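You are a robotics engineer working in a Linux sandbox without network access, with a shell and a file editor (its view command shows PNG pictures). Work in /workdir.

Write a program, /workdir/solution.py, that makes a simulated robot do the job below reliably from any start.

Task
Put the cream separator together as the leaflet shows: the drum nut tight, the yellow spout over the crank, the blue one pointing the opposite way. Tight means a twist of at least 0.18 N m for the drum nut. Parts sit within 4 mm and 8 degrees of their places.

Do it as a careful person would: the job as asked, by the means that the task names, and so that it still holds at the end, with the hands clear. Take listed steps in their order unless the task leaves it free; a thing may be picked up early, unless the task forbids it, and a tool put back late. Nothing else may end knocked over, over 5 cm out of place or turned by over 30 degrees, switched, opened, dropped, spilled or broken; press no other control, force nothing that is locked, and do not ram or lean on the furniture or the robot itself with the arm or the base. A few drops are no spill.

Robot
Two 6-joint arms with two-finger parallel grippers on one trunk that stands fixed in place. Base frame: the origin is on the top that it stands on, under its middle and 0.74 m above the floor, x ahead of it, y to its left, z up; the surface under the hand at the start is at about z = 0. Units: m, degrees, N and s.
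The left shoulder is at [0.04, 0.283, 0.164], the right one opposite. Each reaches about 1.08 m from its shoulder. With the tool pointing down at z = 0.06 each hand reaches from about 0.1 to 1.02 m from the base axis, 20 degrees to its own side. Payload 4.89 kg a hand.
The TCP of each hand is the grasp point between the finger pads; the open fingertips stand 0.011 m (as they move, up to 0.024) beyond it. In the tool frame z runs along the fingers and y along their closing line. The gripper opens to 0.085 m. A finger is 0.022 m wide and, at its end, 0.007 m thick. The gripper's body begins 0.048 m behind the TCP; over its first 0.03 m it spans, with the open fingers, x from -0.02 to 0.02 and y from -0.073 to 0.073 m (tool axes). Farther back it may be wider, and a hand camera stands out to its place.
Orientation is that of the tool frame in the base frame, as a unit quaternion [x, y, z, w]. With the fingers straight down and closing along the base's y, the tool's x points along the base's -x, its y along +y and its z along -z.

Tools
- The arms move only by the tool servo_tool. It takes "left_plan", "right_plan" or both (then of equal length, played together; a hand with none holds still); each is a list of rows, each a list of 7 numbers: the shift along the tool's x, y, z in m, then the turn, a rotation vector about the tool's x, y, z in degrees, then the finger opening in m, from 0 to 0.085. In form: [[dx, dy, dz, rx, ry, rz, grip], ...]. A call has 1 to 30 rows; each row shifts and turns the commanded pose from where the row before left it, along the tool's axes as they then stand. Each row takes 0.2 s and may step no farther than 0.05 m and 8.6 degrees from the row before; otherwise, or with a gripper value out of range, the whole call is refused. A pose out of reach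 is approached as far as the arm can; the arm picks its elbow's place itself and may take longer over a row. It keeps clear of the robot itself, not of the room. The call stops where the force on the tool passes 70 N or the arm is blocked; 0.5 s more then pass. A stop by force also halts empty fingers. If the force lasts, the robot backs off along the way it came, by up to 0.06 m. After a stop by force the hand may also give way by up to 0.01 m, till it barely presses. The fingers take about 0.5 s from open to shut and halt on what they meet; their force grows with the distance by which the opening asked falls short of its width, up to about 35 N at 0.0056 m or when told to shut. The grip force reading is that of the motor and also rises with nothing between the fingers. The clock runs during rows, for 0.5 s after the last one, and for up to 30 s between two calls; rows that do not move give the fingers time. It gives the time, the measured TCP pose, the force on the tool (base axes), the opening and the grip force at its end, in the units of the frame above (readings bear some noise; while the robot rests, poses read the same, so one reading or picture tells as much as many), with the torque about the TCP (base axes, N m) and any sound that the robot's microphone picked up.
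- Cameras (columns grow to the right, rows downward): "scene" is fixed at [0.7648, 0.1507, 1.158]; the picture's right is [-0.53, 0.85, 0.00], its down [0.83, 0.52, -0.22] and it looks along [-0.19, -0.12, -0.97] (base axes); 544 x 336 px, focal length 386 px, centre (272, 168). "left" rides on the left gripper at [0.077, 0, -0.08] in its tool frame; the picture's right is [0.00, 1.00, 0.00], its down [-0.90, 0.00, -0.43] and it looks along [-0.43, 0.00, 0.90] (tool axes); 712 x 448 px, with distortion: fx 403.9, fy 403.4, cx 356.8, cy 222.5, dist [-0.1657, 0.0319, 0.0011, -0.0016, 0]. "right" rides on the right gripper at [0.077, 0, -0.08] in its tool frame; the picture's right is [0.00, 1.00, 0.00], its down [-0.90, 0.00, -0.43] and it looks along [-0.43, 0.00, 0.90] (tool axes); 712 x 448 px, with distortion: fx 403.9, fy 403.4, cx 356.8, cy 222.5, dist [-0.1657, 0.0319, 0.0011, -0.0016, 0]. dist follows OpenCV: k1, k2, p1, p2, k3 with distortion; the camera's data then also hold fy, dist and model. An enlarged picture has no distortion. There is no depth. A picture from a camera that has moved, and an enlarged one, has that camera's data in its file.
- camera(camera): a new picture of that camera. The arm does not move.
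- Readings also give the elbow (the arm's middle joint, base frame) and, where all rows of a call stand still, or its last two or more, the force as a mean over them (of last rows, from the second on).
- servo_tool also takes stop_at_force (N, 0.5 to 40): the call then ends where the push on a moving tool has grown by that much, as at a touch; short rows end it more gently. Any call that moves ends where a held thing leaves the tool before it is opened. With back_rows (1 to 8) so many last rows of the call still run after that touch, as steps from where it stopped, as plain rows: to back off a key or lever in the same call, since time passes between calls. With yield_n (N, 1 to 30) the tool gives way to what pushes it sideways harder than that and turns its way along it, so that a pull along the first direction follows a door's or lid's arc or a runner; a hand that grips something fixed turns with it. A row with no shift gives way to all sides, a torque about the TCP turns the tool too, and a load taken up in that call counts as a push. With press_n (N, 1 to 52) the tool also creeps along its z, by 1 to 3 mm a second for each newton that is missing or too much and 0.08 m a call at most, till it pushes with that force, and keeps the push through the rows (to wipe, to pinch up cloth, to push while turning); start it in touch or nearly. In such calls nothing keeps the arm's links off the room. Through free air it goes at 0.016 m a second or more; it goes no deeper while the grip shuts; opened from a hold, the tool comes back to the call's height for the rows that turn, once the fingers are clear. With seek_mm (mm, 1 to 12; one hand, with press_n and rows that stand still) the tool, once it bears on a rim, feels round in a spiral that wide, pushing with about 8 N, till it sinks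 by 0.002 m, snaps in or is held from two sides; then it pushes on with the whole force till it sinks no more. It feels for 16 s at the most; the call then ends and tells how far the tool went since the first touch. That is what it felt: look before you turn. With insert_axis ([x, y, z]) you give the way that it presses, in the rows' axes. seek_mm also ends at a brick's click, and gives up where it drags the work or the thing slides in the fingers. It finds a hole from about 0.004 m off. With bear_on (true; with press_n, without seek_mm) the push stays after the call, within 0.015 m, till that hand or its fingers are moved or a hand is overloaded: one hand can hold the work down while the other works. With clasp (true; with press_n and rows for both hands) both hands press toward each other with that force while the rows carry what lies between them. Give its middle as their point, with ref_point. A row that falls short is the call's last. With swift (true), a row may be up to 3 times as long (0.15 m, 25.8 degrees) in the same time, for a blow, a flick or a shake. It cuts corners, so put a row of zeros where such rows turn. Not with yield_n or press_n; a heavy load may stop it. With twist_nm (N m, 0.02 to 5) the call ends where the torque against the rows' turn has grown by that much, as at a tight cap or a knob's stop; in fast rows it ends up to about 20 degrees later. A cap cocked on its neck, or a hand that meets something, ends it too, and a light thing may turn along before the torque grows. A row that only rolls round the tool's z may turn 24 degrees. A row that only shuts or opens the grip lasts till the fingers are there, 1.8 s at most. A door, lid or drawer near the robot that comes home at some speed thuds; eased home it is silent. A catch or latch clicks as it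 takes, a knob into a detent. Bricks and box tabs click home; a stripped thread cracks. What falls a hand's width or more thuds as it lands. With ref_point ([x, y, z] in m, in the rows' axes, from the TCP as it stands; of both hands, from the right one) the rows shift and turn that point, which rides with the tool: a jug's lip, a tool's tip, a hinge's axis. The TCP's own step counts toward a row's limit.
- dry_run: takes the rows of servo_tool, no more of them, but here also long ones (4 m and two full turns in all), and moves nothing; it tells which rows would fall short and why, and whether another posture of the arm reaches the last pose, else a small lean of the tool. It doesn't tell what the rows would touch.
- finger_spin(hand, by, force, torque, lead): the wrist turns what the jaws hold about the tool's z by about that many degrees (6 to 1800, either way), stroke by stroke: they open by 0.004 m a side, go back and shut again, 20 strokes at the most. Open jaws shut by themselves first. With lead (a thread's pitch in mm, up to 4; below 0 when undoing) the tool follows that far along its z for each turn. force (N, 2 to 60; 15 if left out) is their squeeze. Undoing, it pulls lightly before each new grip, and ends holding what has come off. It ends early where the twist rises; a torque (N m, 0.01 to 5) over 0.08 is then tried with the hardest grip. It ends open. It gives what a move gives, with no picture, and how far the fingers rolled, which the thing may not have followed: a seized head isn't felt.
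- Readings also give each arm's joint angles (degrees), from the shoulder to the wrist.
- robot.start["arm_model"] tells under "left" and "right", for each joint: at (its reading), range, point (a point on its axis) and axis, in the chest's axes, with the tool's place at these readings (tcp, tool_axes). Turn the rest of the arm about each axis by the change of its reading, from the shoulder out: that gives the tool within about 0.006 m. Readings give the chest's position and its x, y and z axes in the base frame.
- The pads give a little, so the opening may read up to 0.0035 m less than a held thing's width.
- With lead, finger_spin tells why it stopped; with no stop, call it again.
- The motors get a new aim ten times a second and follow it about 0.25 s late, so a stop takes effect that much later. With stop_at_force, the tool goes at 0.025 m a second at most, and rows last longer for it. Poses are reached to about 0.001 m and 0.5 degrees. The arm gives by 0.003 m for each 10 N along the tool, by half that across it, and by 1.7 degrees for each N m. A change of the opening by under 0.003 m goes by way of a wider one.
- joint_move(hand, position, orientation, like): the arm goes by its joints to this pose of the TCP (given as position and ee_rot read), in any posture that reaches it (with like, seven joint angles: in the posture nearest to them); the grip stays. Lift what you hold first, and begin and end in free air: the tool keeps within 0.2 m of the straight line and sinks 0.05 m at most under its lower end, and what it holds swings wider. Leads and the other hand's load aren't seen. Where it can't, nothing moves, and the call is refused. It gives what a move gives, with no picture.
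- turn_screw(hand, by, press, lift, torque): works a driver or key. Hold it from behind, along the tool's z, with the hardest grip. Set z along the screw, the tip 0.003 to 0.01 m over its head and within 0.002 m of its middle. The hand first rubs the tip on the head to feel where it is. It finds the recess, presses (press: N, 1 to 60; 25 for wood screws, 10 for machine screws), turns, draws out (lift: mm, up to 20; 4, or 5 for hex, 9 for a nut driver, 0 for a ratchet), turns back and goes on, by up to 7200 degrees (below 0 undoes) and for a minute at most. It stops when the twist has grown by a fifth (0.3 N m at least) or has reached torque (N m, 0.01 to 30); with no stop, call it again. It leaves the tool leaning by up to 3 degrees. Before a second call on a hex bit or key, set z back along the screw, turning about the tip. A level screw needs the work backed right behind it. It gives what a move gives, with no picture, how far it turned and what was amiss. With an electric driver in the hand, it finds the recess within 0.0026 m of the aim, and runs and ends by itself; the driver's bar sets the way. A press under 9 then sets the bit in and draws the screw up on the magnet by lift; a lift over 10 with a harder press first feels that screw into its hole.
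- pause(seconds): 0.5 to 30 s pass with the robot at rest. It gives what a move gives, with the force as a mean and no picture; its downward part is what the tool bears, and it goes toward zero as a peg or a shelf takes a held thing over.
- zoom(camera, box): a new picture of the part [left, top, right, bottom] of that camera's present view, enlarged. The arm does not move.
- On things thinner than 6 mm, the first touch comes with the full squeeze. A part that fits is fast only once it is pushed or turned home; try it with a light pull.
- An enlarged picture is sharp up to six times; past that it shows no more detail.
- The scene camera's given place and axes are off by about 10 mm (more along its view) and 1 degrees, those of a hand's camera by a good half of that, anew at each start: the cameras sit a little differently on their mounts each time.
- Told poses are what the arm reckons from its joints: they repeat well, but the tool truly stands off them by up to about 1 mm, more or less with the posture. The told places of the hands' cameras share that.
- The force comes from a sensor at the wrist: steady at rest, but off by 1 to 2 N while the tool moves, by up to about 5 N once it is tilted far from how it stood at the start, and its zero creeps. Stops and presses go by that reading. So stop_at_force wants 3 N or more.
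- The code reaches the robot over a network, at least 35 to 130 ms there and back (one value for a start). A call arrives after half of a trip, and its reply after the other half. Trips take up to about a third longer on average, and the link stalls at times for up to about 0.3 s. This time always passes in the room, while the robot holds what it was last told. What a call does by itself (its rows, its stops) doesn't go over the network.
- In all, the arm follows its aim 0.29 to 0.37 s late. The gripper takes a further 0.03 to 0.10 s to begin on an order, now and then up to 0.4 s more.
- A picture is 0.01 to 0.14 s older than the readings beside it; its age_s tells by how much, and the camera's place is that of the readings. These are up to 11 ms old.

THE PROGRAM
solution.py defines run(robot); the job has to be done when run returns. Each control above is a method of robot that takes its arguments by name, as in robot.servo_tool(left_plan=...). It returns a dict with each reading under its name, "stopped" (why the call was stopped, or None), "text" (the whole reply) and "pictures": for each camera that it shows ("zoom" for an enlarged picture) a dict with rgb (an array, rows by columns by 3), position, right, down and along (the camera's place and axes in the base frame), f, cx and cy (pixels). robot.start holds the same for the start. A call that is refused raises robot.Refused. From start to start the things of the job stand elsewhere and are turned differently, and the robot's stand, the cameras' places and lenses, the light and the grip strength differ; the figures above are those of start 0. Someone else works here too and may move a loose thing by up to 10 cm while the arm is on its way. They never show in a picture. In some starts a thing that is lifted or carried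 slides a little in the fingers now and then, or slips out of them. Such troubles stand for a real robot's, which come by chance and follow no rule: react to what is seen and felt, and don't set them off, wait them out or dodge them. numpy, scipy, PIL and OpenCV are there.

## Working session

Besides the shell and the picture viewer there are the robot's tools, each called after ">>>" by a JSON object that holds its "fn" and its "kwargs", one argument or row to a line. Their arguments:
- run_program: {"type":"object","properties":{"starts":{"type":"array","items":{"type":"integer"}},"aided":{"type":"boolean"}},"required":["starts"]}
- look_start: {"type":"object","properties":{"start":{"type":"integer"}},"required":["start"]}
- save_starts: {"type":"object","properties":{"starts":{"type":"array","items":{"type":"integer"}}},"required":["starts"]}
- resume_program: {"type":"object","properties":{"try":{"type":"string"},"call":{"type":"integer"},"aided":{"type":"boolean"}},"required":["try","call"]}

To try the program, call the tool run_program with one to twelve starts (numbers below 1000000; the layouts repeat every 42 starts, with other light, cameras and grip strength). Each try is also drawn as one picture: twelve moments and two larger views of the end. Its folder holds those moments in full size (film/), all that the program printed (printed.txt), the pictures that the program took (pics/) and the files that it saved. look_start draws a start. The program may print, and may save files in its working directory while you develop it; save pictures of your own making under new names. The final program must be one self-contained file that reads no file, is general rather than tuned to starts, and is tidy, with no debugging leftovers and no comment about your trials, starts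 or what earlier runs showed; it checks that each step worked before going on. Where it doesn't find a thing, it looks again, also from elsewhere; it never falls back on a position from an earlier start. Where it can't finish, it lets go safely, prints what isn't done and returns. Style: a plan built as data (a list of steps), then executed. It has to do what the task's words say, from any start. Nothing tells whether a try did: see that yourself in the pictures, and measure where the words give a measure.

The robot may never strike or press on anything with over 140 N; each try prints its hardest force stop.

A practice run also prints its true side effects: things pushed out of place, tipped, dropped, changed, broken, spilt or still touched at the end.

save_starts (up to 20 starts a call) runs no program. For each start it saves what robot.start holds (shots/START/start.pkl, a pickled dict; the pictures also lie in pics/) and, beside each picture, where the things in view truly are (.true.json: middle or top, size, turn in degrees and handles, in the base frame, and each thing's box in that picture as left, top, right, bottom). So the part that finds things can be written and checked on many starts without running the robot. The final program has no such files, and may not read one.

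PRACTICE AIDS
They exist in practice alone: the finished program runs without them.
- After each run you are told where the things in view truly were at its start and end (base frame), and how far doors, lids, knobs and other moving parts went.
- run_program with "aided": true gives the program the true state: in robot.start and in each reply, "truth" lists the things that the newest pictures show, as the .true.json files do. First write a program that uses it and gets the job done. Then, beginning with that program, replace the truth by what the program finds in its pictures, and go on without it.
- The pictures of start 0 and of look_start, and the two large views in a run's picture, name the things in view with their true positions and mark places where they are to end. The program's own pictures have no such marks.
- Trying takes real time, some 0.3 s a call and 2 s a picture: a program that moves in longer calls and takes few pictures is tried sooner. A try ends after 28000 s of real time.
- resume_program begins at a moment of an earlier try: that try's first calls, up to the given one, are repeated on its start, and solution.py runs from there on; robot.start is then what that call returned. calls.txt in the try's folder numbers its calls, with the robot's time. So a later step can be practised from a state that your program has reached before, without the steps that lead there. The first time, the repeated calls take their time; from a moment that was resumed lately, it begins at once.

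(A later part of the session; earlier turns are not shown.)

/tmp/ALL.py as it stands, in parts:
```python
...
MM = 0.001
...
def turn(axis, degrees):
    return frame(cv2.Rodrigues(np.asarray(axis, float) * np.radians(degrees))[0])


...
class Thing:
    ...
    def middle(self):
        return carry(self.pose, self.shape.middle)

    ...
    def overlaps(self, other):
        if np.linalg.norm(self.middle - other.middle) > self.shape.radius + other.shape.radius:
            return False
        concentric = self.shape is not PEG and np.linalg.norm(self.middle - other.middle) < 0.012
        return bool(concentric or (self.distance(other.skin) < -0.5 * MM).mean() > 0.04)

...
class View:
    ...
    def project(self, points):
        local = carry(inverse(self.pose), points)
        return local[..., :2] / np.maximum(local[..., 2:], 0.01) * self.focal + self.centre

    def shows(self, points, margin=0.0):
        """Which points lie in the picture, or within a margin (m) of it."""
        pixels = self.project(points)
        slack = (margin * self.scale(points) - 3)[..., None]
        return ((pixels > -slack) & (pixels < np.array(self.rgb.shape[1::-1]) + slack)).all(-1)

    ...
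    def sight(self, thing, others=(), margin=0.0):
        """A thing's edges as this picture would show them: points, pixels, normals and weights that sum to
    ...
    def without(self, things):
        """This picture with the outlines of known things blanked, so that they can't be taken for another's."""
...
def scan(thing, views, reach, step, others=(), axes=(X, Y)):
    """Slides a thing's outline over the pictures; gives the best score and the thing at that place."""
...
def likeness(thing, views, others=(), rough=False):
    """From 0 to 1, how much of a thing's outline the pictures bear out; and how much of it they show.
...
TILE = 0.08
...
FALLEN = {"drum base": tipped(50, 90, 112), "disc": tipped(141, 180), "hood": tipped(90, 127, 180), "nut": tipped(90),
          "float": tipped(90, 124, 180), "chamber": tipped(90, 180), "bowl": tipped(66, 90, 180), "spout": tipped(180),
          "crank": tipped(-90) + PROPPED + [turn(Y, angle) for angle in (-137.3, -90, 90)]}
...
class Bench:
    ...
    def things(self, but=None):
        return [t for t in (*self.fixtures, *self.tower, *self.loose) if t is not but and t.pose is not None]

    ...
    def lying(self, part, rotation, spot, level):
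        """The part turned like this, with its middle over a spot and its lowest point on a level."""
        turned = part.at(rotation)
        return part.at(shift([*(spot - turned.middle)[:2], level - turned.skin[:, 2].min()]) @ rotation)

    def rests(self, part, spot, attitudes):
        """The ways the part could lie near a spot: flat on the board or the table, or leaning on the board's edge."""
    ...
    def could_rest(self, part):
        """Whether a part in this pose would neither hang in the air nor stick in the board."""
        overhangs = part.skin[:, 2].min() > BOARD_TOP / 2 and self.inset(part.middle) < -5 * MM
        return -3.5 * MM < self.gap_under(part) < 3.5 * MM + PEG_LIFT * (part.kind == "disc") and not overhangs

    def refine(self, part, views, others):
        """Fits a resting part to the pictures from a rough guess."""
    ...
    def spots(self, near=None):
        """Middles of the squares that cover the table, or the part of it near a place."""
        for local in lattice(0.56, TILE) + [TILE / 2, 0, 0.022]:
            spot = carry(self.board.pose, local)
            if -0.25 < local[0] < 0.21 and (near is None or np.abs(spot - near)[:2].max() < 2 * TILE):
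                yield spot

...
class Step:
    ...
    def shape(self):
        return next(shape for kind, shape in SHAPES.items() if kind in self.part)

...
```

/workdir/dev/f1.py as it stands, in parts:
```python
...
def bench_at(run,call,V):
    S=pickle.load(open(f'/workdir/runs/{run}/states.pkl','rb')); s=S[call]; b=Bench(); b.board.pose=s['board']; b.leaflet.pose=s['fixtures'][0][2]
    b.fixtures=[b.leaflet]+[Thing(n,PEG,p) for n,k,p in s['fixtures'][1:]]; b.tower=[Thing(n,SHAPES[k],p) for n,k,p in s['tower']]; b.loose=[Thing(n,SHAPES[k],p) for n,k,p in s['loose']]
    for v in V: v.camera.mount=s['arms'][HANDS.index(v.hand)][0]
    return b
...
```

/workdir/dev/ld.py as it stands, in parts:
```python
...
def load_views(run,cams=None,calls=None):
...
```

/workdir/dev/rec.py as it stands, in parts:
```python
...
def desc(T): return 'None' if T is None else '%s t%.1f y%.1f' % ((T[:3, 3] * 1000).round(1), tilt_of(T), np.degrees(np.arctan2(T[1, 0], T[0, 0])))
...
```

>>> {"fn": "run_program", "kwargs": {
  "starts": [46,50,47,49],
  "aided": true
}}

```text
start 46: the program ran to its end; ended at 1399 s after 515 calls; force stops 0; side effects: sep cream was dropped, not set down; sep skim was dropped, not set down; sep drum was dropped, not set down; sep nut was dropped, not set down; picture: runs/026_start46/film.png
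truly, at the start (base frame, m): separator stand middle [0.482, 0.016, 0.071], turned -23.0 degrees; drum base middle [0.72, 0.073, 0.055], turned -175.0 degrees; cone disc middle [0.641, 0.133, 0.028], turned 90.0 degrees; cone disc middle [0.642, 0.213, 0.028], turned 90.0 degrees; cone disc middle [0.643, 0.293, 0.028], turned 90.0 degrees; cone disc middle [0.643, 0.373, 0.028], turned 90.0 degrees; drum hood middle [0.536, 0.174, 0.036], turned -86.0 degrees; skim milk spout middle [0.463, -0.205, 0.033], turned -90.0 degrees; cream spout middle [0.562, -0.301, 0.033], turned 90.0 degrees; float chamber middle [0.649, -0.162, 0.042], turned 90.0 degrees; milk float middle [0.683, -0.458, 0.014], turned -55.0 degrees; separator milk bowl middle [0.379, 0.346, 0.042], turned 85.0 degrees; separator crank middle [0.671, -0.003, 0.023], turned 90.0 degrees; drum nut middle [0.461, -0.353, 0.021], turned -162.0 degrees; separator board middle [0.565, -0.001, 0.019], turned 90.0 degrees; cream separator leaflet middle [0.255, -0.044, 0.133], turned 89.0 degrees
truly, at the end (base frame, m): separator stand middle [0.482, 0.016, 0.071], turned -23.0 degrees; drum base middle [0.48, 0.017, 0.154], turned 152.0 degrees; cone disc middle [0.481, 0.017, 0.156], turned 128.0 degrees; cone disc middle [0.48, 0.017, 0.16], turned 156.0 degrees; cone disc middle [0.481, 0.017, 0.147], turned 38.0 degrees; cone disc middle [0.481, 0.017, 0.151], turned -7.0 degrees; drum hood middle [0.48, 0.017, 0.16], turned -116.0 degrees; skim milk spout middle [0.448, 0.031, 0.133], turned 157.0 degrees; cream spout middle [0.512, 0.003, 0.165], turned -23.0 degrees; float chamber middle [0.48, 0.018, 0.206], turned 115.0 degrees; separator milk bowl middle [0.481, 0.018, 0.26], turned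 32.0 degrees; separator crank middle [0.558, -0.018, 0.09], turned -24.0 degrees; cream separator leaflet middle [0.252, -0.043, 0.133], turned 90.0 degrees
Setback: the drum base left the fingers.
Setback: the disc 1 left the fingers.
Setback: the disc 2 left the fingers.
Setback: the disc 3 left the fingers.
Setback: no hand can get hold of the disc 3.
Setback: no hand can get hold of the disc 3.
Setback: the disc 4 left the fingers.
Setback: the nut left the fingers.
Setback: the blue spout left the fingers.
Setback: the yellow spout left the fingers.
Setback: the crank has shifted too far in the fingers.
The cream separator is put together.
REAL 2257 s, in calls 1873 s

start 50: the program ran to its end; ended at 1006 s after 392 calls; force stops 0; side effects: none; picture: runs/026_start50/film.png
truly, at the start (base frame, m): separator stand middle [0.442, -0.048, 0.071], turned -2.0 degrees; drum base middle [0.513, 0.087, 0.055], turned 57.0 degrees; cone disc middle [0.595, 0.035, 0.028], turned 90.0 degrees; cone disc middle [0.595, 0.115, 0.028], turned 90.0 degrees; cone disc middle [0.595, 0.195, 0.028], turned 90.0 degrees; cone disc middle [0.595, 0.275, 0.028], turned 90.0 degrees; drum hood middle [0.515, 0.354, 0.022], turned -179.0 degrees; skim milk spout middle [0.42, -0.305, 0.033], turned -90.0 degrees; cream spout middle [0.52, -0.4, 0.033], turned 90.0 degrees; float chamber middle [0.626, -0.221, 0.042], turned -76.0 degrees; milk float middle [0.426, -0.467, 0.028], turned -70.0 degrees; separator milk bowl middle [0.386, 0.25, 0.046], turned 171.0 degrees; separator crank middle [0.626, -0.101, 0.023], turned 90.0 degrees; drum nut middle [0.612, -0.537, 0.007], turned -111.0 degrees; separator board middle [0.52, -0.1, 0.019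], turned 90.0 degrees
truly, at the end (base frame, m): separator stand middle [0.442, -0.048, 0.071], turned -2.0 degrees; drum base middle [0.441, -0.048, 0.154], turned -6.0 degrees; cone disc middle [0.441, -0.048, 0.156], turned 82.0 degrees; cone disc middle [0.441, -0.048, 0.147], turned 68.0 degrees; cone disc middle [0.441, -0.048, 0.151], turned 46.0 degrees; cone disc middle [0.441, -0.048, 0.16], turned 105.0 degrees; drum hood middle [0.441, -0.047, 0.16], turned 80.0 degrees; skim milk spout middle [0.407, -0.047, 0.133], turned 179.0 degrees; cream spout middle [0.476, -0.048, 0.165], turned -3.0 degrees; float chamber middle [0.441, -0.047, 0.206], turned -58.0 degrees; separator milk bowl middle [0.441, -0.048, 0.26], turned 134.0 degrees; separator crank middle [0.526, -0.05, 0.09], turned -2.0 degrees; cream separator leaflet middle [0.179, -0.108, 0.133], turned 95.0 degrees
Setback: the disc 3 left the fingers.
Setback: the disc 4 left the fingers.
Setback: the float is not where it was.
Setback: the float left the fingers.
Setback: the bowl left the fingers.
Setback: the crank left the fingers.
The cream separator is put together.
REAL 1643 s, in calls 1399 s

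start 47: the program ran to its end; ended at 1290 s after 361 calls; force stops 0; side effects: none; picture: runs/026_start47/film.png
truly, at the start (base frame, m): separator stand middle [0.476, 0.08, 0.071], turned -9.0 degrees; drum base middle [0.564, 0.503, 0.041], turned 92.0 degrees; cone disc middle [0.595, 0.185, 0.028], turned 90.0 degrees; cone disc middle [0.595, 0.265, 0.028], turned 90.0 degrees; cone disc middle [0.595, 0.345, 0.028], turned 90.0 degrees; cone disc middle [0.595, 0.425, 0.028], turned 90.0 degrees; drum hood middle [0.661, 0.229, 0.036], turned 2.0 degrees; skim milk spout middle [0.42, -0.155, 0.033], turned -90.0 degrees; cream spout middle [0.52, -0.25, 0.033], turned 90.0 degrees; float chamber middle [0.584, -0.085, 0.042], turned -84.0 degrees; milk float middle [0.7, -0.335, 0.021], turned 132.0 degrees; separator milk bowl middle [0.36, 0.39, 0.046], turned -168.0 degrees; separator crank middle [0.626, 0.049, 0.023], turned 90.0 degrees; drum nut middle [0.683, -0.237, 0.021], turned 174.0 degrees; separator board middle [0.52, 0.05, 0.019], turned 90.0 degrees
truly, at the end (base frame, m): separator stand middle [0.476, 0.08, 0.071], turned -9.0 degrees; drum base middle [0.325, 0.468, 0.02], turned -70.0 degrees; cone disc middle [0.595, 0.185, 0.028], turned 90.0 degrees; cone disc middle [0.595, 0.265, 0.028], turned 90.0 degrees; cone disc middle [0.595, 0.345, 0.028], turned 90.0 degrees; cone disc middle [0.595, 0.425, 0.028], turned 90.0 degrees; drum hood middle [0.661, 0.229, 0.036], turned 2.0 degrees; skim milk spout middle [0.42, -0.155, 0.033], turned -90.0 degrees; cream spout middle [0.52, -0.25, 0.033], turned 90.0 degrees; float chamber middle [0.584, -0.085, 0.042], turned -84.0 degrees; milk float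 middle [0.7, -0.335, 0.021], turned 132.0 degrees; separator milk bowl middle [0.364, 0.385, 0.046], turned -170.0 degrees; separator crank middle [0.626, 0.049, 0.023], turned 90.0 degrees; drum nut middle [0.683, -0.237, 0.021], turned 174.0 degrees; cream separator leaflet middle [0.197, 0.038, 0.133], turned 97.0 degrees
Setback: the drum base left the fingers.
Setback: the drum base left the fingers.
Setback: the drum base is not where it was.
Setback: the drum base is not where it was.
Setback: the drum base is not where it was.
Setback: the drum base is not where it was.
Setback: the drum base is not where it was.
Setback: the drum base is not where it was.
Setback: the drum base is not where it was.
Setback: the drum base is not where it was.
Setback: the drum base is not where it was.
Setback: the drum base is not where it was.
Not done: fit drum base, fit disc 1, fit disc 2, fit disc 3, fit disc 4, fit hood, fit nut, fit blue spout, lay ready crank, fit yellow spout, fit chamber, fit float, fit bowl, fit crank, inspect (the drum base could not be brought to its place).
REAL 2610 s, in calls 1173 s

start 49: the program ran to its end; ended at 1022 s after 358 calls; force stops 0; side effects: none; picture: runs/026_start49/film.png
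truly, at the start (base frame, m): separator stand middle [0.491, -0.023, 0.071], turned 90.0 degrees; drum base middle [0.682, 0.247, 0.055], turned -160.0 degrees; cone disc middle [0.607, 0.11, 0.028], turned 90.0 degrees; cone disc middle [0.608, 0.19, 0.028], turned 90.0 degrees; cone disc middle [0.608, 0.27, 0.028], turned 90.0 degrees; cone disc middle [0.609, 0.35, 0.028], turned 90.0 degrees; drum hood middle [0.69, 0.109, 0.036], turned -178.0 degrees; skim milk spout middle [0.43, -0.229, 0.033], turned -90.0 degrees; cream spout middle [0.53, -0.325, 0.033], turned 90.0 degrees; float chamber middle [0.616, -0.185, 0.042], turned 90.0 degrees; milk float middle [0.574, -0.494, 0.014], turned -56.0 degrees; separator milk bowl middle [0.351, 0.291, 0.043], turned -72.0 degrees; separator crank middle [0.637, -0.026, 0.023], turned 90.0 degrees; drum nut middle [0.71, -0.103, 0.007], turned -170.0 degrees; separator board middle [0.531, -0.025, 0.019], turned 90.0 degrees; cream separator leaflet middle [0.212, -0.141, 0.133], turned 89.0 degrees
truly, at the end (base frame, m): separator stand middle [0.491, -0.023, 0.071], turned 90.0 degrees; drum base middle [0.491, -0.024, 0.154], turned 177.0 degrees; cone disc middle [0.419, 0.138, 0.023], turned -64.0 degrees; cone disc middle [0.491, -0.025, 0.147], turned 40.0 degrees; cone disc middle [0.491, -0.025, 0.151], turned 57.0 degrees; cone disc middle [0.491, -0.024, 0.156], turned 89.0 degrees; drum hood middle [0.69, 0.109, 0.036], turned -178.0 degrees; skim milk spout middle [0.43, -0.229, 0.033], turned -90.0 degrees; cream spout middle [0.53, -0.325, 0.033], turned 90.0 degrees; float chamber middle [0.616, -0.185, 0.042], turned 90.0 degrees; milk float middle [0.574, -0.494, 0.014], turned -56.0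 degrees; separator milk bowl middle [0.351, 0.291, 0.043], turned -72.0 degrees; separator crank middle [0.637, -0.026, 0.023], turned 90.0 degrees; drum nut middle [0.71, -0.103, 0.007], turned -170.0 degrees; cream separator leaflet middle [0.21, -0.14, 0.133], turned 88.0 degrees
Setback: the disc 1 left the fingers.
Setback: the fingers met something on their way to the disc 1.
Setback: the disc 1 left the fingers.
Setback: the disc 4 is not where it was.
Setback: no hand can get hold of the disc 4.
Setback: no hand can get hold of the disc 4.
Setback: no hand can get hold of the disc 4.
Setback: no hand can get hold of the disc 4.
Setback: no hand can get hold of the disc 4.
Setback: no hand can get hold of the disc 4.
Setback: no hand can get hold of the disc 4.
Setback: no hand can get hold of the disc 4.
Setback: no hand can get hold of the disc 4.
Setback: no hand can get hold of the disc 4.
Setback: no hand can get hold of the disc 4.
Not done: fit disc 4, fit hood, fit nut, fit blue spout, lay ready crank, fit yellow spout, fit chamber, fit float, fit bowl, fit crank, inspect (the disc 4 could not be brought to its place).
REAL 1483 s, in calls 1069 s
```

```bash
cd /workdir; echo == 47; grep -E "INJECT|SETBACK|search| move |glance|shove|gripped|TEXT" runs/026_start47/notes.txt | sed -n '13,48p' | cut -c1-170; echo == 49; grep -E "INJECT|SETBACK|search| move |glance|shove|gripped|TEXT" runs/026_start49/notes.txt | sed -n '17,62p' | cut -c1-170
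```

```text
== 47
 29  54s search nut 0.41 nut [ 682.8 -236.5   15.2] t0.3 y-0.0
 38 102s move drum base True left 0.05 d [ 0.  0. -1.] to [475.2  80.  113.5] t0.0 y-29.1
 41 112s glance drum base 0.72 d[ 0.   0.2 -0.5] r[-0.2  0.2  0. ]
 44 117s glance drum base 0.69 d[-0.2 -0.1  0.3] r[-0.1  0.1 -0. ]
 46 120s gripped drum base 14.1
 47 122s SETBACK the drum base left the fingers
 56 139s search drum base 0.59 drum base [562.8 506.3   0.1] t0.1 y10.0
 56 139s move drum base True left 0.05 d [ 0.  0. -1.] to [475.2  80.  113.5] t0.0 y-29.1
 58 143s glance drum base 0.73 d[ 0.5  0.  -0.7] r[-0.1  0.   0. ]
 61 149s glance drum base 0.67 d[-0.2 -0.1  0.4] r[-0.1  0.1 -0. ]
 62 150s gripped drum base 13.4
 63 152s INJECT drum base row 8 of 18 [573.3 327.7 132.3] t0.2 y0.0
 64 155s TEXT heard: thud
 65 156s SETBACK the drum base left the fingers
 74 172s search drum base 0.0 drum base [753.6  66.6  24.8] t53.2 y-168.9
 87 218s search drum base 0.26 drum base [321.  604.2  13. ] t49.6 y-180.0
 93 260s search drum base 0.04 drum base [478.4  82.3 118.3] t1.3 y-9.0
100 280s search drum base 0.12 drum base [305.9 459.5  11.1] t46.8 y-139.9
113 314s search drum base 0.14 drum base [ 419.1 -120.7   26.4] t43.0 y60.5
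127 364s search drum base 0.32 drum base [ 555.1 -503.8   12.8] t48.1 y0.2
127 364s move drum base True right 0.95 d [ 0.  0. -1.] to [474.9  80.1 113.5] t0.0 y41.0
129 399s glance drum base 0.03 d[ 4.5  2.8 -0.7] r[0.5 0.2 0.2]
129 399s SETBACK the drum base is not where it was
137 415s search drum base 0.14 drum base [ 344.9 -400.1   27.4] t89.9 y117.8
151 458s search drum base 0.31 drum base [558.8 604.8  12.6] t49.6 y-176.7
151 458s move drum base True left 1.27 d [ 0.  0. -1.] to [474.9  80.1 113.5] t0.0 y-29.0
154 496s glance drum base 0.06 d[-7.9  6.3  0.8] r[ 0.5  0.7 -0.8]
154 496s SETBACK the drum base is not where it was
162 512s search drum base 0.1 drum base [414.  527.   -0.5] t0.7 y45.0
175 551s search drum base 0.31 drum base [558.8 602.5  15.2] t49.7 y-125.8
175 551s move drum base True left 1.97 d [ 0.  0. -1.] to [474.9  80.1 113.5] t0.0 y-29.0
178 589s glance drum base 0.04 d[ 1.9 -0.3  0.1] r[ 0.2  1.  -1.1]
178 589s SETBACK the drum base is not where it was
186 606s search drum base 0.06 drum base [413.5 526.9  -0.6] t0.7 y45.0
199 645s search drum base 0.33 drum base [559.2 608.    8.8] t49.6 y-89.0
199 645s move drum base True left 2.67 d [ 0.  0. -1.] to [474.9  80.1 113.5] t0.0 y-29.0
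== 49
 45 122s gripped drum base 13.9
 69 167s move disc 1 True left 0.19 d [ 0.  0. -1.] to [491.9 -24.6 139.3] t0.0 y-30.2
 71 172s glance disc 1 0.83 d[ 0.4 -0.2 -0.1] r[-0.3  0.2  0. ]
 74 178s glance disc 1 0.77 d[-0.1  0.1  0.3] r[-0.  0.  0.]
 75 180s gripped disc 1 47.3
 76 182s INJECT disc 1 row 7 of 15 [580.7 112.8 183. ] t0.1 y-16.9
 78 186s SETBACK the disc 1 left the fingers
 87 202s search disc 1 0.23 disc 1 [489.1 -28.6 131.4] t3.7 y90.0
 93 220s search disc 1 0.56 disc 1 [589.7 160.2  13.6] t0.7 y0.0
 93 220s move disc 1 True left 0.92 d [ 0.  0. -1.] to [492.1 -24.5 139.2] t0.0 y-30.1
 95 229s glance disc 1 0.71 d[ 0.3 -0.3 -0.3] r[-0.3 -0.4 -0. ]
 97 233s SETBACK the fingers met something on their way to the disc 1
105 247s search disc 1 0.59 disc 1 [588.5 160.7  13.4] t0.5 y0.0
105 247s move disc 1 True left 1.62 d [ 0.  0. -1.] to [492.1 -24.5 139.2] t0.0 y-30.1
107 258s glance disc 1 0.71 d[ 0.4 -0.  -0.2] r[-0.2 -0.4 -0. ]
110 264s glance disc 1 0.69 d[-6.8  1.6 -0.2] r[-0.1 -0.1 -0. ]
112 268s gripped disc 1 47.5
113 270s SETBACK the disc 1 left the fingers
122 285s search disc 1 0.59 disc 1 [579.1 170.5  13.8] t0.4 y0.0
122 285s move disc 1 True right 2.3 d [ 0.  0. -1.] to [492.1 -24.5 139.2] t0.0 y29.9
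135 326s glance disc 1 0.69 d[-0.5 -0.4  0.2] r[ 0.  -0.5 -0. ]
138 332s glance disc 1 0.53 d[ 0.2  0.1 -0.5] r[0. 0. 0.]
140 336s gripped disc 1 48.0
148 353s move disc 2 True left 1.45 d [ 0.  0. -1.] to [491.6 -23.7 144. ] t0.0 y-30.1
161 391s glance disc 2 0.82 d[-0.  -0.2 -0.1] r[-0.3  0.5  0. ]
164 396s glance disc 2 0.76 d[-0.   0.1  0.2] r[-0.   0.1  0. ]
166 400s gripped disc 2 48.0
179 427s move disc 3 True left 0.24 d [ 0.  0. -1.] to [491.9 -24.5 149. ] t0.0 y9.9
181 433s glance disc 3 0.84 d[ 0.2 -0.2  0.5] r[-0.2  0.3  0. ]
184 439s glance disc 3 0.8 d[ 0.1 -0.1 -0.3] r[-0.  -0.1 -0. ]
185 441s gripped disc 3 47.3
193 458s move disc 4 True left 0.3 d [ 0.  0. -1.] to [492.1 -24.  153.8] t0.0 y30.3
195 463s glance disc 4 0.08 d[-5.   6.5 -3.2] r[1.2 0.6 0. ]
195 463s SETBACK the disc 4 is not where it was
203 478s search disc 4 0.64 disc 4 [578.8 125.   32.8] t140.2 y172.9
203 478s SETBACK no hand can get hold of the disc 4
211 514s search disc 4 0.55 disc 4 [578.9 125.   32.7] t140.2 y-172.0
211 514s SETBACK no hand can get hold of the disc 4
211 514s shove disc 4 left [617.3 141.7  43. ] t140.0 y-172.5 [-70.   0.   0.]
225 566s search disc 4 0.69 disc 4 [543.3 123.5  31.9] t179.7 y-8.0
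225 566s SETBACK no hand can get hold of the disc 4
225 566s shove disc 4 left [577.2 104.   40.5] t180.0 y150.0 [-60.62  35.     0.  ]
239 614s search disc 4 0.67 disc 4 [485.7 154.9  31.9] t179.7 y-8.0
239 614s SETBACK no hand can get hold of the disc 4
239 614s shove disc 4 left [523.3 165.   40.5] t180.0 y-165.0 [-67.61 -18.12   0.  ]
253 662s search disc 4 0.72 disc 4 [422.1 138.   31.7] t179.7 y-4.0
```

View /workdir/runs/026_start47/film.png

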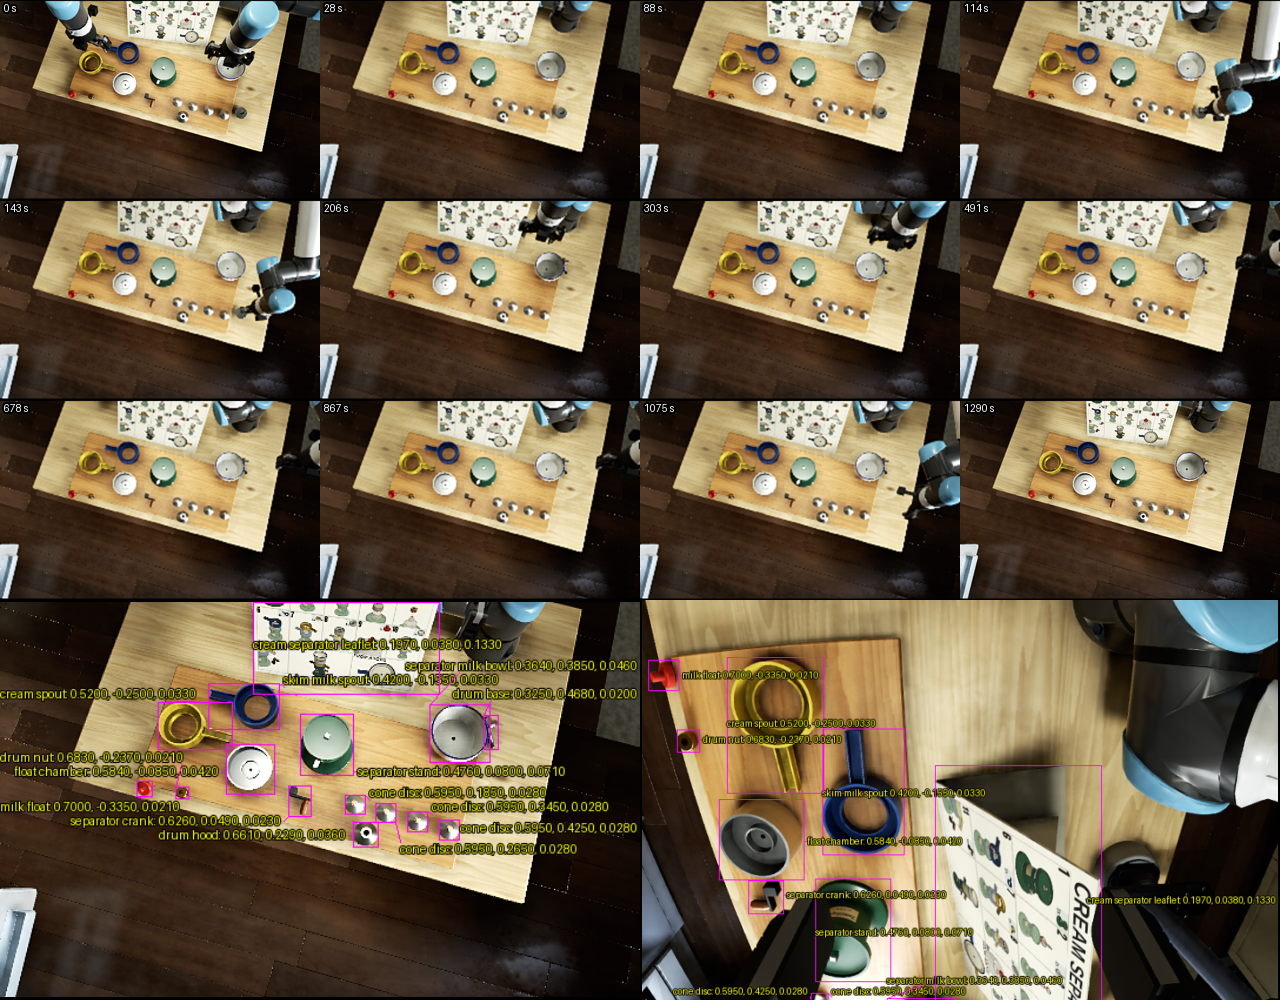

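```bash
cd /workdir; cat dev/v3.py | head -20; python3 - <<'E'
exec(open('/workdir/dev/ld.py').read())
V,_,_,L=load_views('026_start47',calls=range(75,101))
print([(v.call,v.hand,round(v.focal)) for v in V])
pick=V[:4]+V[-3:]+V[4:5]
im=np.vstack([np.hstack([cv2.resize(v.rgb,(640,404)) for v in pick[i:i+2]]) for i in (0,2,4,6)])
cv2.imwrite('/tmp/a.png',im[...,::-1])
E
```

```text
# v3.py run:call[:next] ... : overlay of the belief (as at that call, or as at the next picture) on its pictures
exec(open('/workdir/dev/ld.py').read())
C={}
def get(run,calls=None):
    if calls is not None or run not in C: C.clear(); C[run]=load_views(run,calls=calls)[0],pickle.load(open(f'/workdir/runs/{run}/states.pkl','rb'))
    return C[run]
def belief(run,call,nxt=False):
    V,S=get(run,[call]); v=next(v for v in V if v.call==call); s=S[min(k for k in S if isinstance(k,int) and k>call) if nxt else call]
    m,o,l=S[call]['arms'][HANDS.index(v.hand)]; v.camera.mount=m
    th=[Thing(n,SHAPES[k],p) for n,k,p in s['tower']+s['loose'] if p is not None]
    if l: th.append(Thing(l[0],SHAPES[l[1]],v.tool@l[2]))
    return v,th
if __name__=='__main__' and sys.argv[0].endswith('v3.py'):
    ims=[]
    for a in sys.argv[1:]:
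        a=a.split(':'); v,th=belief(a[0],int(a[1]),len(a)>2); ims.append(overlay(v,th))
    sheet(ims,3,scale=.66)
[(76, 'left', 540), (77, 'left', 533), (79, 'left', 540), (80, 'left', 533), (83, 'right', 540), (84, 'right', 533), (86, 'right', 540), (87, 'right', 533), (89, 'right', 627), (91, 'right', 668), (93, 'right', 623), (96, 'left', 517), (98, 'left', 496), (100, 'left', 496)]
```

View /tmp/a.png

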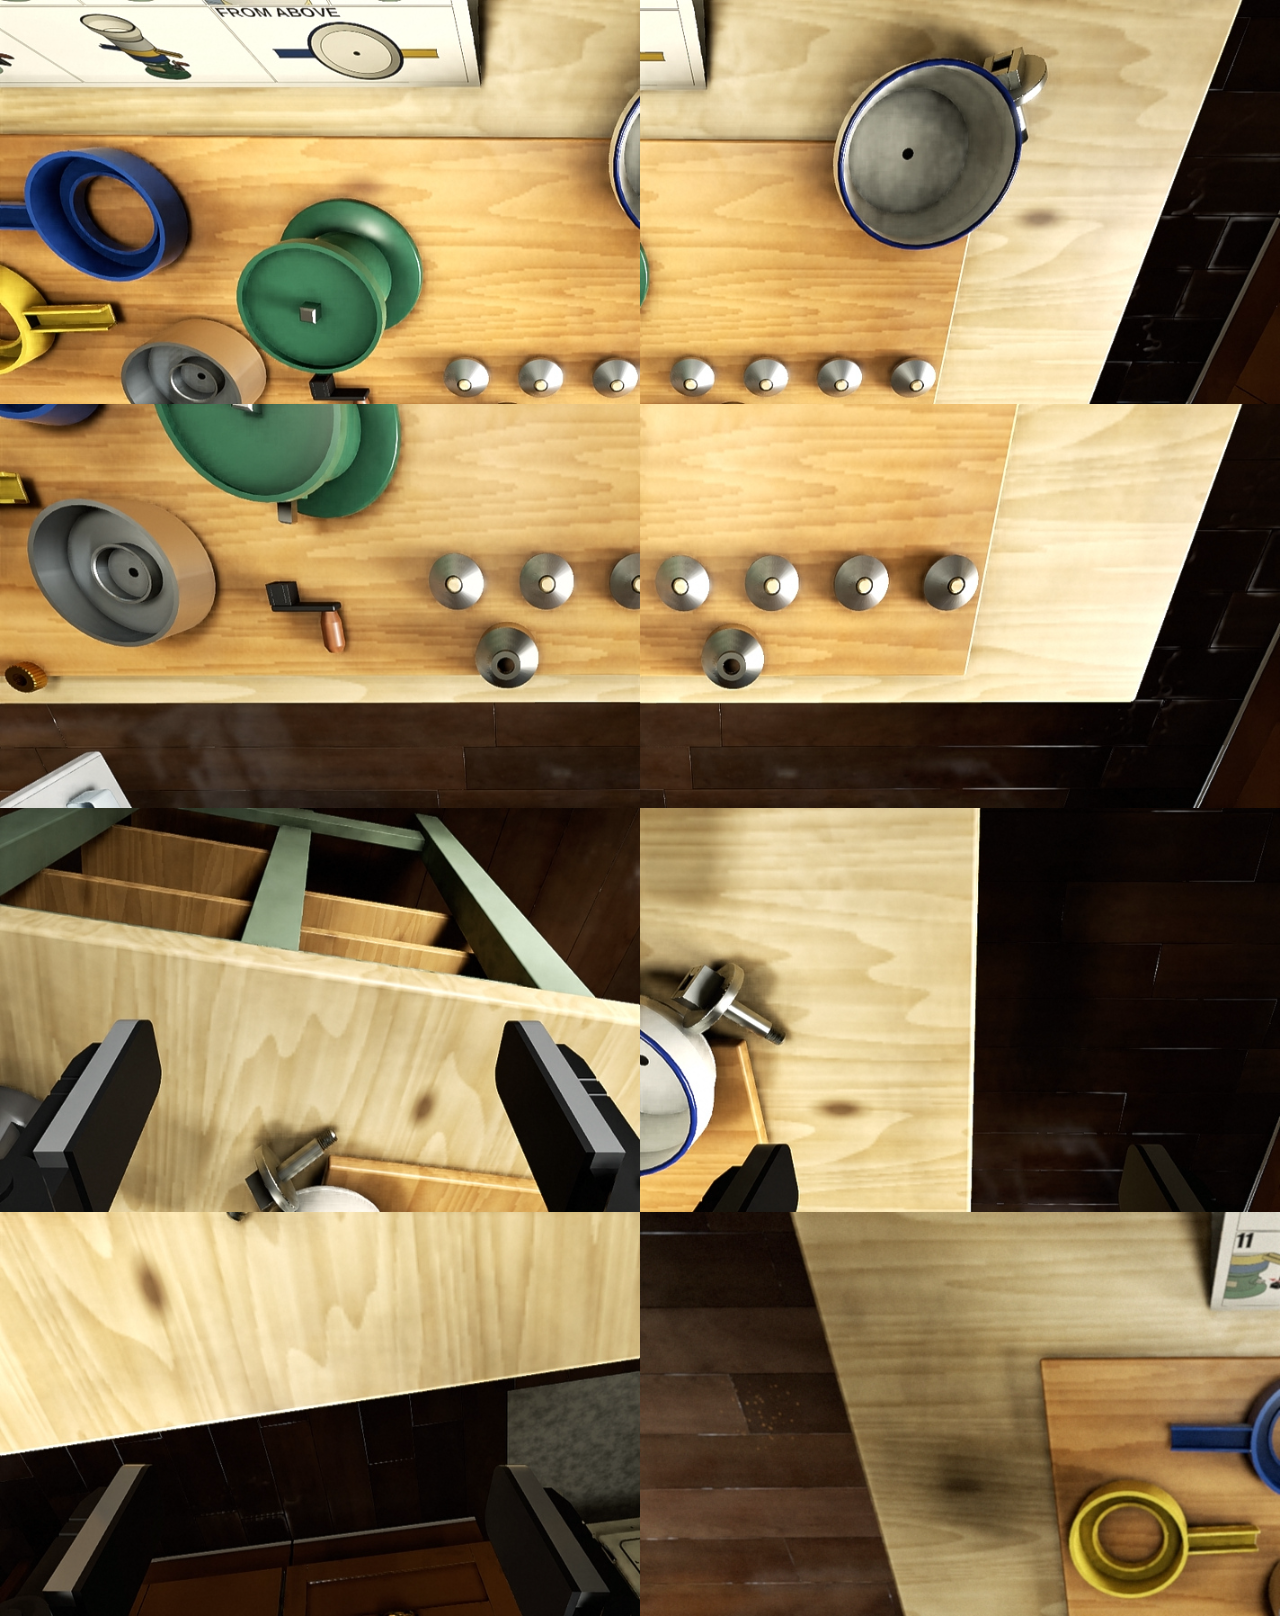

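```bash
cd /workdir; cat > /tmp/t.py <<'E'
exec(open('/workdir/dev/f1.py').read().split("if __name__")[0])
N=[]
for c0,c1 in ((94,100),(75,87)):
    V,_,_,L=load_views('026_start47',calls=range(c0,c1+1)); b=bench_at('026_start47',V[-1].call,V); part=next(t for t in b.loose if t.name=='drum base'); part.pose=None
    print([t for v in V for t in v.truth or [] if 'base' in t['name']][:1])
    others=b.things(); W=[v.without(others) for v in V]; spot=np.array([.325,.468,.02])
    for step in (2*MM,part.shape.radius/18):
        G=sorted([scan(g,W,.01,step,others) for g in b.rests(part,spot,FALLEN['drum base'])],key=lambda p:-p[0])
        for s,g in G[:2]:
            seen=[v for v in W if v.shows(g.middle,g.shape.radius/2)]
            o=(round(s,2),desc(g.pose),len(seen),[t.name for t in others if t.overlaps(g)]); b.refine(g,seen,others)
            print(o,desc(g.pose),np.array(likeness(g,seen,others)),b.could_rest(g),g.middle)
    G=sorted([scan(g,W,TILE/2,part.shape.radius/18,others) for sp in b.spots(np.array([.321,.604,0]) if c0>90 else None) for g in b.rests(part,sp,FALLEN['drum base'])],key=lambda p:-p[0])
    print([(round(float(s),2),(g.middle[:2]*1000).round().astype(int).tolist()) for s,g in G[:25]])
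E
python3 /tmp/t.py
```

```text
[{'name': 'drum base', 'centre': [0.325, 0.468, 0.02], 'size': [0.058, 0.058, 0.081], 'yaw': -70.0, 'tilt': 112, 'foot_top_z': [-0.033, 0.073]}]
(np.float64(0.22), '[288.5 453.2  35.8] tilt 112.0 yaw 120.0', 2, []) [295.6 444.6  34.6] tilt 112.4 yaw 126.0 [0.32 1.78] True [0.33 0.47 0.02]
(np.float64(0.17), '[309.1 439.9  43. ] tilt 90.0 yaw 160.0', 3, ['bowl']) [310.2 439.   40.8] tilt 89.4 yaw 161.8 [0.11 1.77] False [0.32 0.48 0.04]
(np.float64(0.22), '[287.5 454.2  35.8] tilt 112.0 yaw 120.0', 2, []) [295.5 444.6  34.6] tilt 112.3 yaw 51.0 [0.31 1.79] True [0.33 0.47 0.02]
(np.float64(0.18), '[308.7 439.8  43. ] tilt 90.0 yaw 160.0', 3, ['bowl']) [309.  442.8  47.3] tilt 92.8 yaw 159.6 [0.09 1.76] False [0.32 0.48 0.05]
[(0.25, [365, 413]), (0.24, [372, 422]), (0.24, [322, 472]), (0.24, [372, 415]), (0.23, [375, 420]), (0.23, [314, 484]), (0.22, [367, 420]), (0.21, [332, 462]), (0.21, [361, 413]), (0.21, [307, 425]), (0.2, [367, 432]), (0.2, [349, 457]), (0.2, [314, 490]), (0.2, [319, 479]), (0.2, [359, 435]), (0.2, [361, 440]), (0.2, [285, 450]), (0.2, [319, 467]), (0.2, [282, 417]), (0.19, [361, 425]), (0.19, [322, 420]), (0.19, [282, 452]), (0.19, [382, 432]), (0.19, [307, 437]), (0.19, [314, 472])]
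[{'name': 'drum base', 'centre': [0.325, 0.468, 0.02], 'size': [0.058, 0.058, 0.081], 'yaw': -70.0, 'tilt': 112, 'foot_top_z': [-0.033, 0.073]}]
(np.float64(0.21), '[294.5 439.2  49.8] tilt 112.0 yaw 120.0', 1, ['bowl']) [296.3 439.3  45.7] tilt 111.9 yaw 103.0 [0.22 0.64] False [0.33 0.46 0.03]
(np.float64(0.19), '[298.9 431.2  35.8] tilt 112.0 yaw 140.0', 1, ['bowl']) [298.9 430.8  37.3] tilt 113.1 yaw 68.1 [0.17 0.56] True [0.32 0.46 0.02]
(np.float64(0.22), '[295.  439.3  49.8] tilt 112.0 yaw 120.0', 1, ['bowl']) [294.7 441.8  42.5] tilt 107.4 yaw 107.9 [0.24 0.62] False [0.33 0.46 0.03]
(np.float64(0.2), '[298.4 431.8  35.8] tilt 112.0 yaw 140.0', 1, ['bowl']) [296.3 430.8  32.9] tilt 115.7 yaw 67.7 [0.18 0.49] False [0.32 0.45 0.02]
[(0.28, [489, 27]), (0.27, [484, 30]), (0.27, [484, 35]), (0.26, [469, 40]), (0.26, [497, 52]), (0.25, [559, 637]), (0.25, [407, 413]), (0.24, [492, 32]), (0.24, [389, 370]), (0.24, [462, 50]), (0.23, [300, 432]), (0.23, [492, 27]), (0.23, [519, 637]), (0.22, [322, 637]), (0.22, [307, 117]), (0.22, [442, 35]), (0.22, [462, 64]), (0.21, [307, 112]), (0.21, [464, 57]), (0.21, [642, 637]), (0.21, [661, -150]), (0.21, [661, -150]), (0.2, [482, 62]), (0.2, [307, 445]), (0.2, [459, 42])]
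```

```bash
cd /workdir; cat > /tmp/t.py <<'E'
exec(open('/workdir/dev/f1.py').read().split("if __name__")[0])
N=[]
V,_,_,L=load_views('026_start47',calls=range(94,101)); b=bench_at('026_start47',V[-1].call,V); part=next(t for t in b.loose if t.name=='drum base'); part.pose=None
others=b.things(); W=[v.without(others) for v in V]; spot=np.array([.325,.468,.02])
G=sorted([scan(b.lying(part,turn(Z,yaw)@turn(X,112)@turn(Z,roll),spot,0),W[:2],.01,2*MM,others) for yaw in range(100,161,10) for roll in range(0,90,15)],key=lambda p:-p[0])
for s,g in G[:3]:
    o=(round(s,2),desc(g.pose)); b.refine(g,W[:2],others); print(o,desc(g.pose),np.array(likeness(g,W[:2],others)),[likeness(g,[v],others)[0] for v in V[:2]])
g=G[0][1]; ims=[]
for v in V[:2]:
    c=v.project(g.middle).astype(int); im=cv2.resize(v.rgb,None,fx=4,fy=4,interpolation=cv2.INTER_CUBIC)
    for p in v.sight(g,others)[1]: cv2.circle(im,((p+.5)*4).round().astype(int),1,(255,0,255),-1)
    im=cv2.copyMakeBorder(im,400,400,400,400,0); ims.append(im[c[1]*4+100:c[1]*4+700,c[0]*4+100:c[0]*4+700])
cv2.imwrite('/tmp/a.png',np.hstack(ims)[...,::-1])
E
python3 /tmp/t.py
```

```text
(np.float64(0.34), '[296.2 445.9  35.8] tilt 112.0 yaw 109.5') [295.7 444.8  34.8] tilt 112.3 yaw -27.0 [0.41 1.81] [np.float64(0.3888372019688838), np.float64(0.4458920692761818)]
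(np.float64(0.27), '[296.2 443.9  35.8] tilt 112.0 yaw 97.0') [295.7 444.8  34.8] tilt 112.3 yaw -27.0 [0.41 1.81] [np.float64(0.3888372019689298), np.float64(0.44589206927622826)]
(np.float64(0.24), '[292.5 447.2  35.8] tilt 112.0 yaw 99.5') [295.5 445.   34.7] tilt 112.2 yaw 107.3 [0.38 1.79] [np.float64(0.3441625415378673), np.float64(0.41849640034689883)]
```

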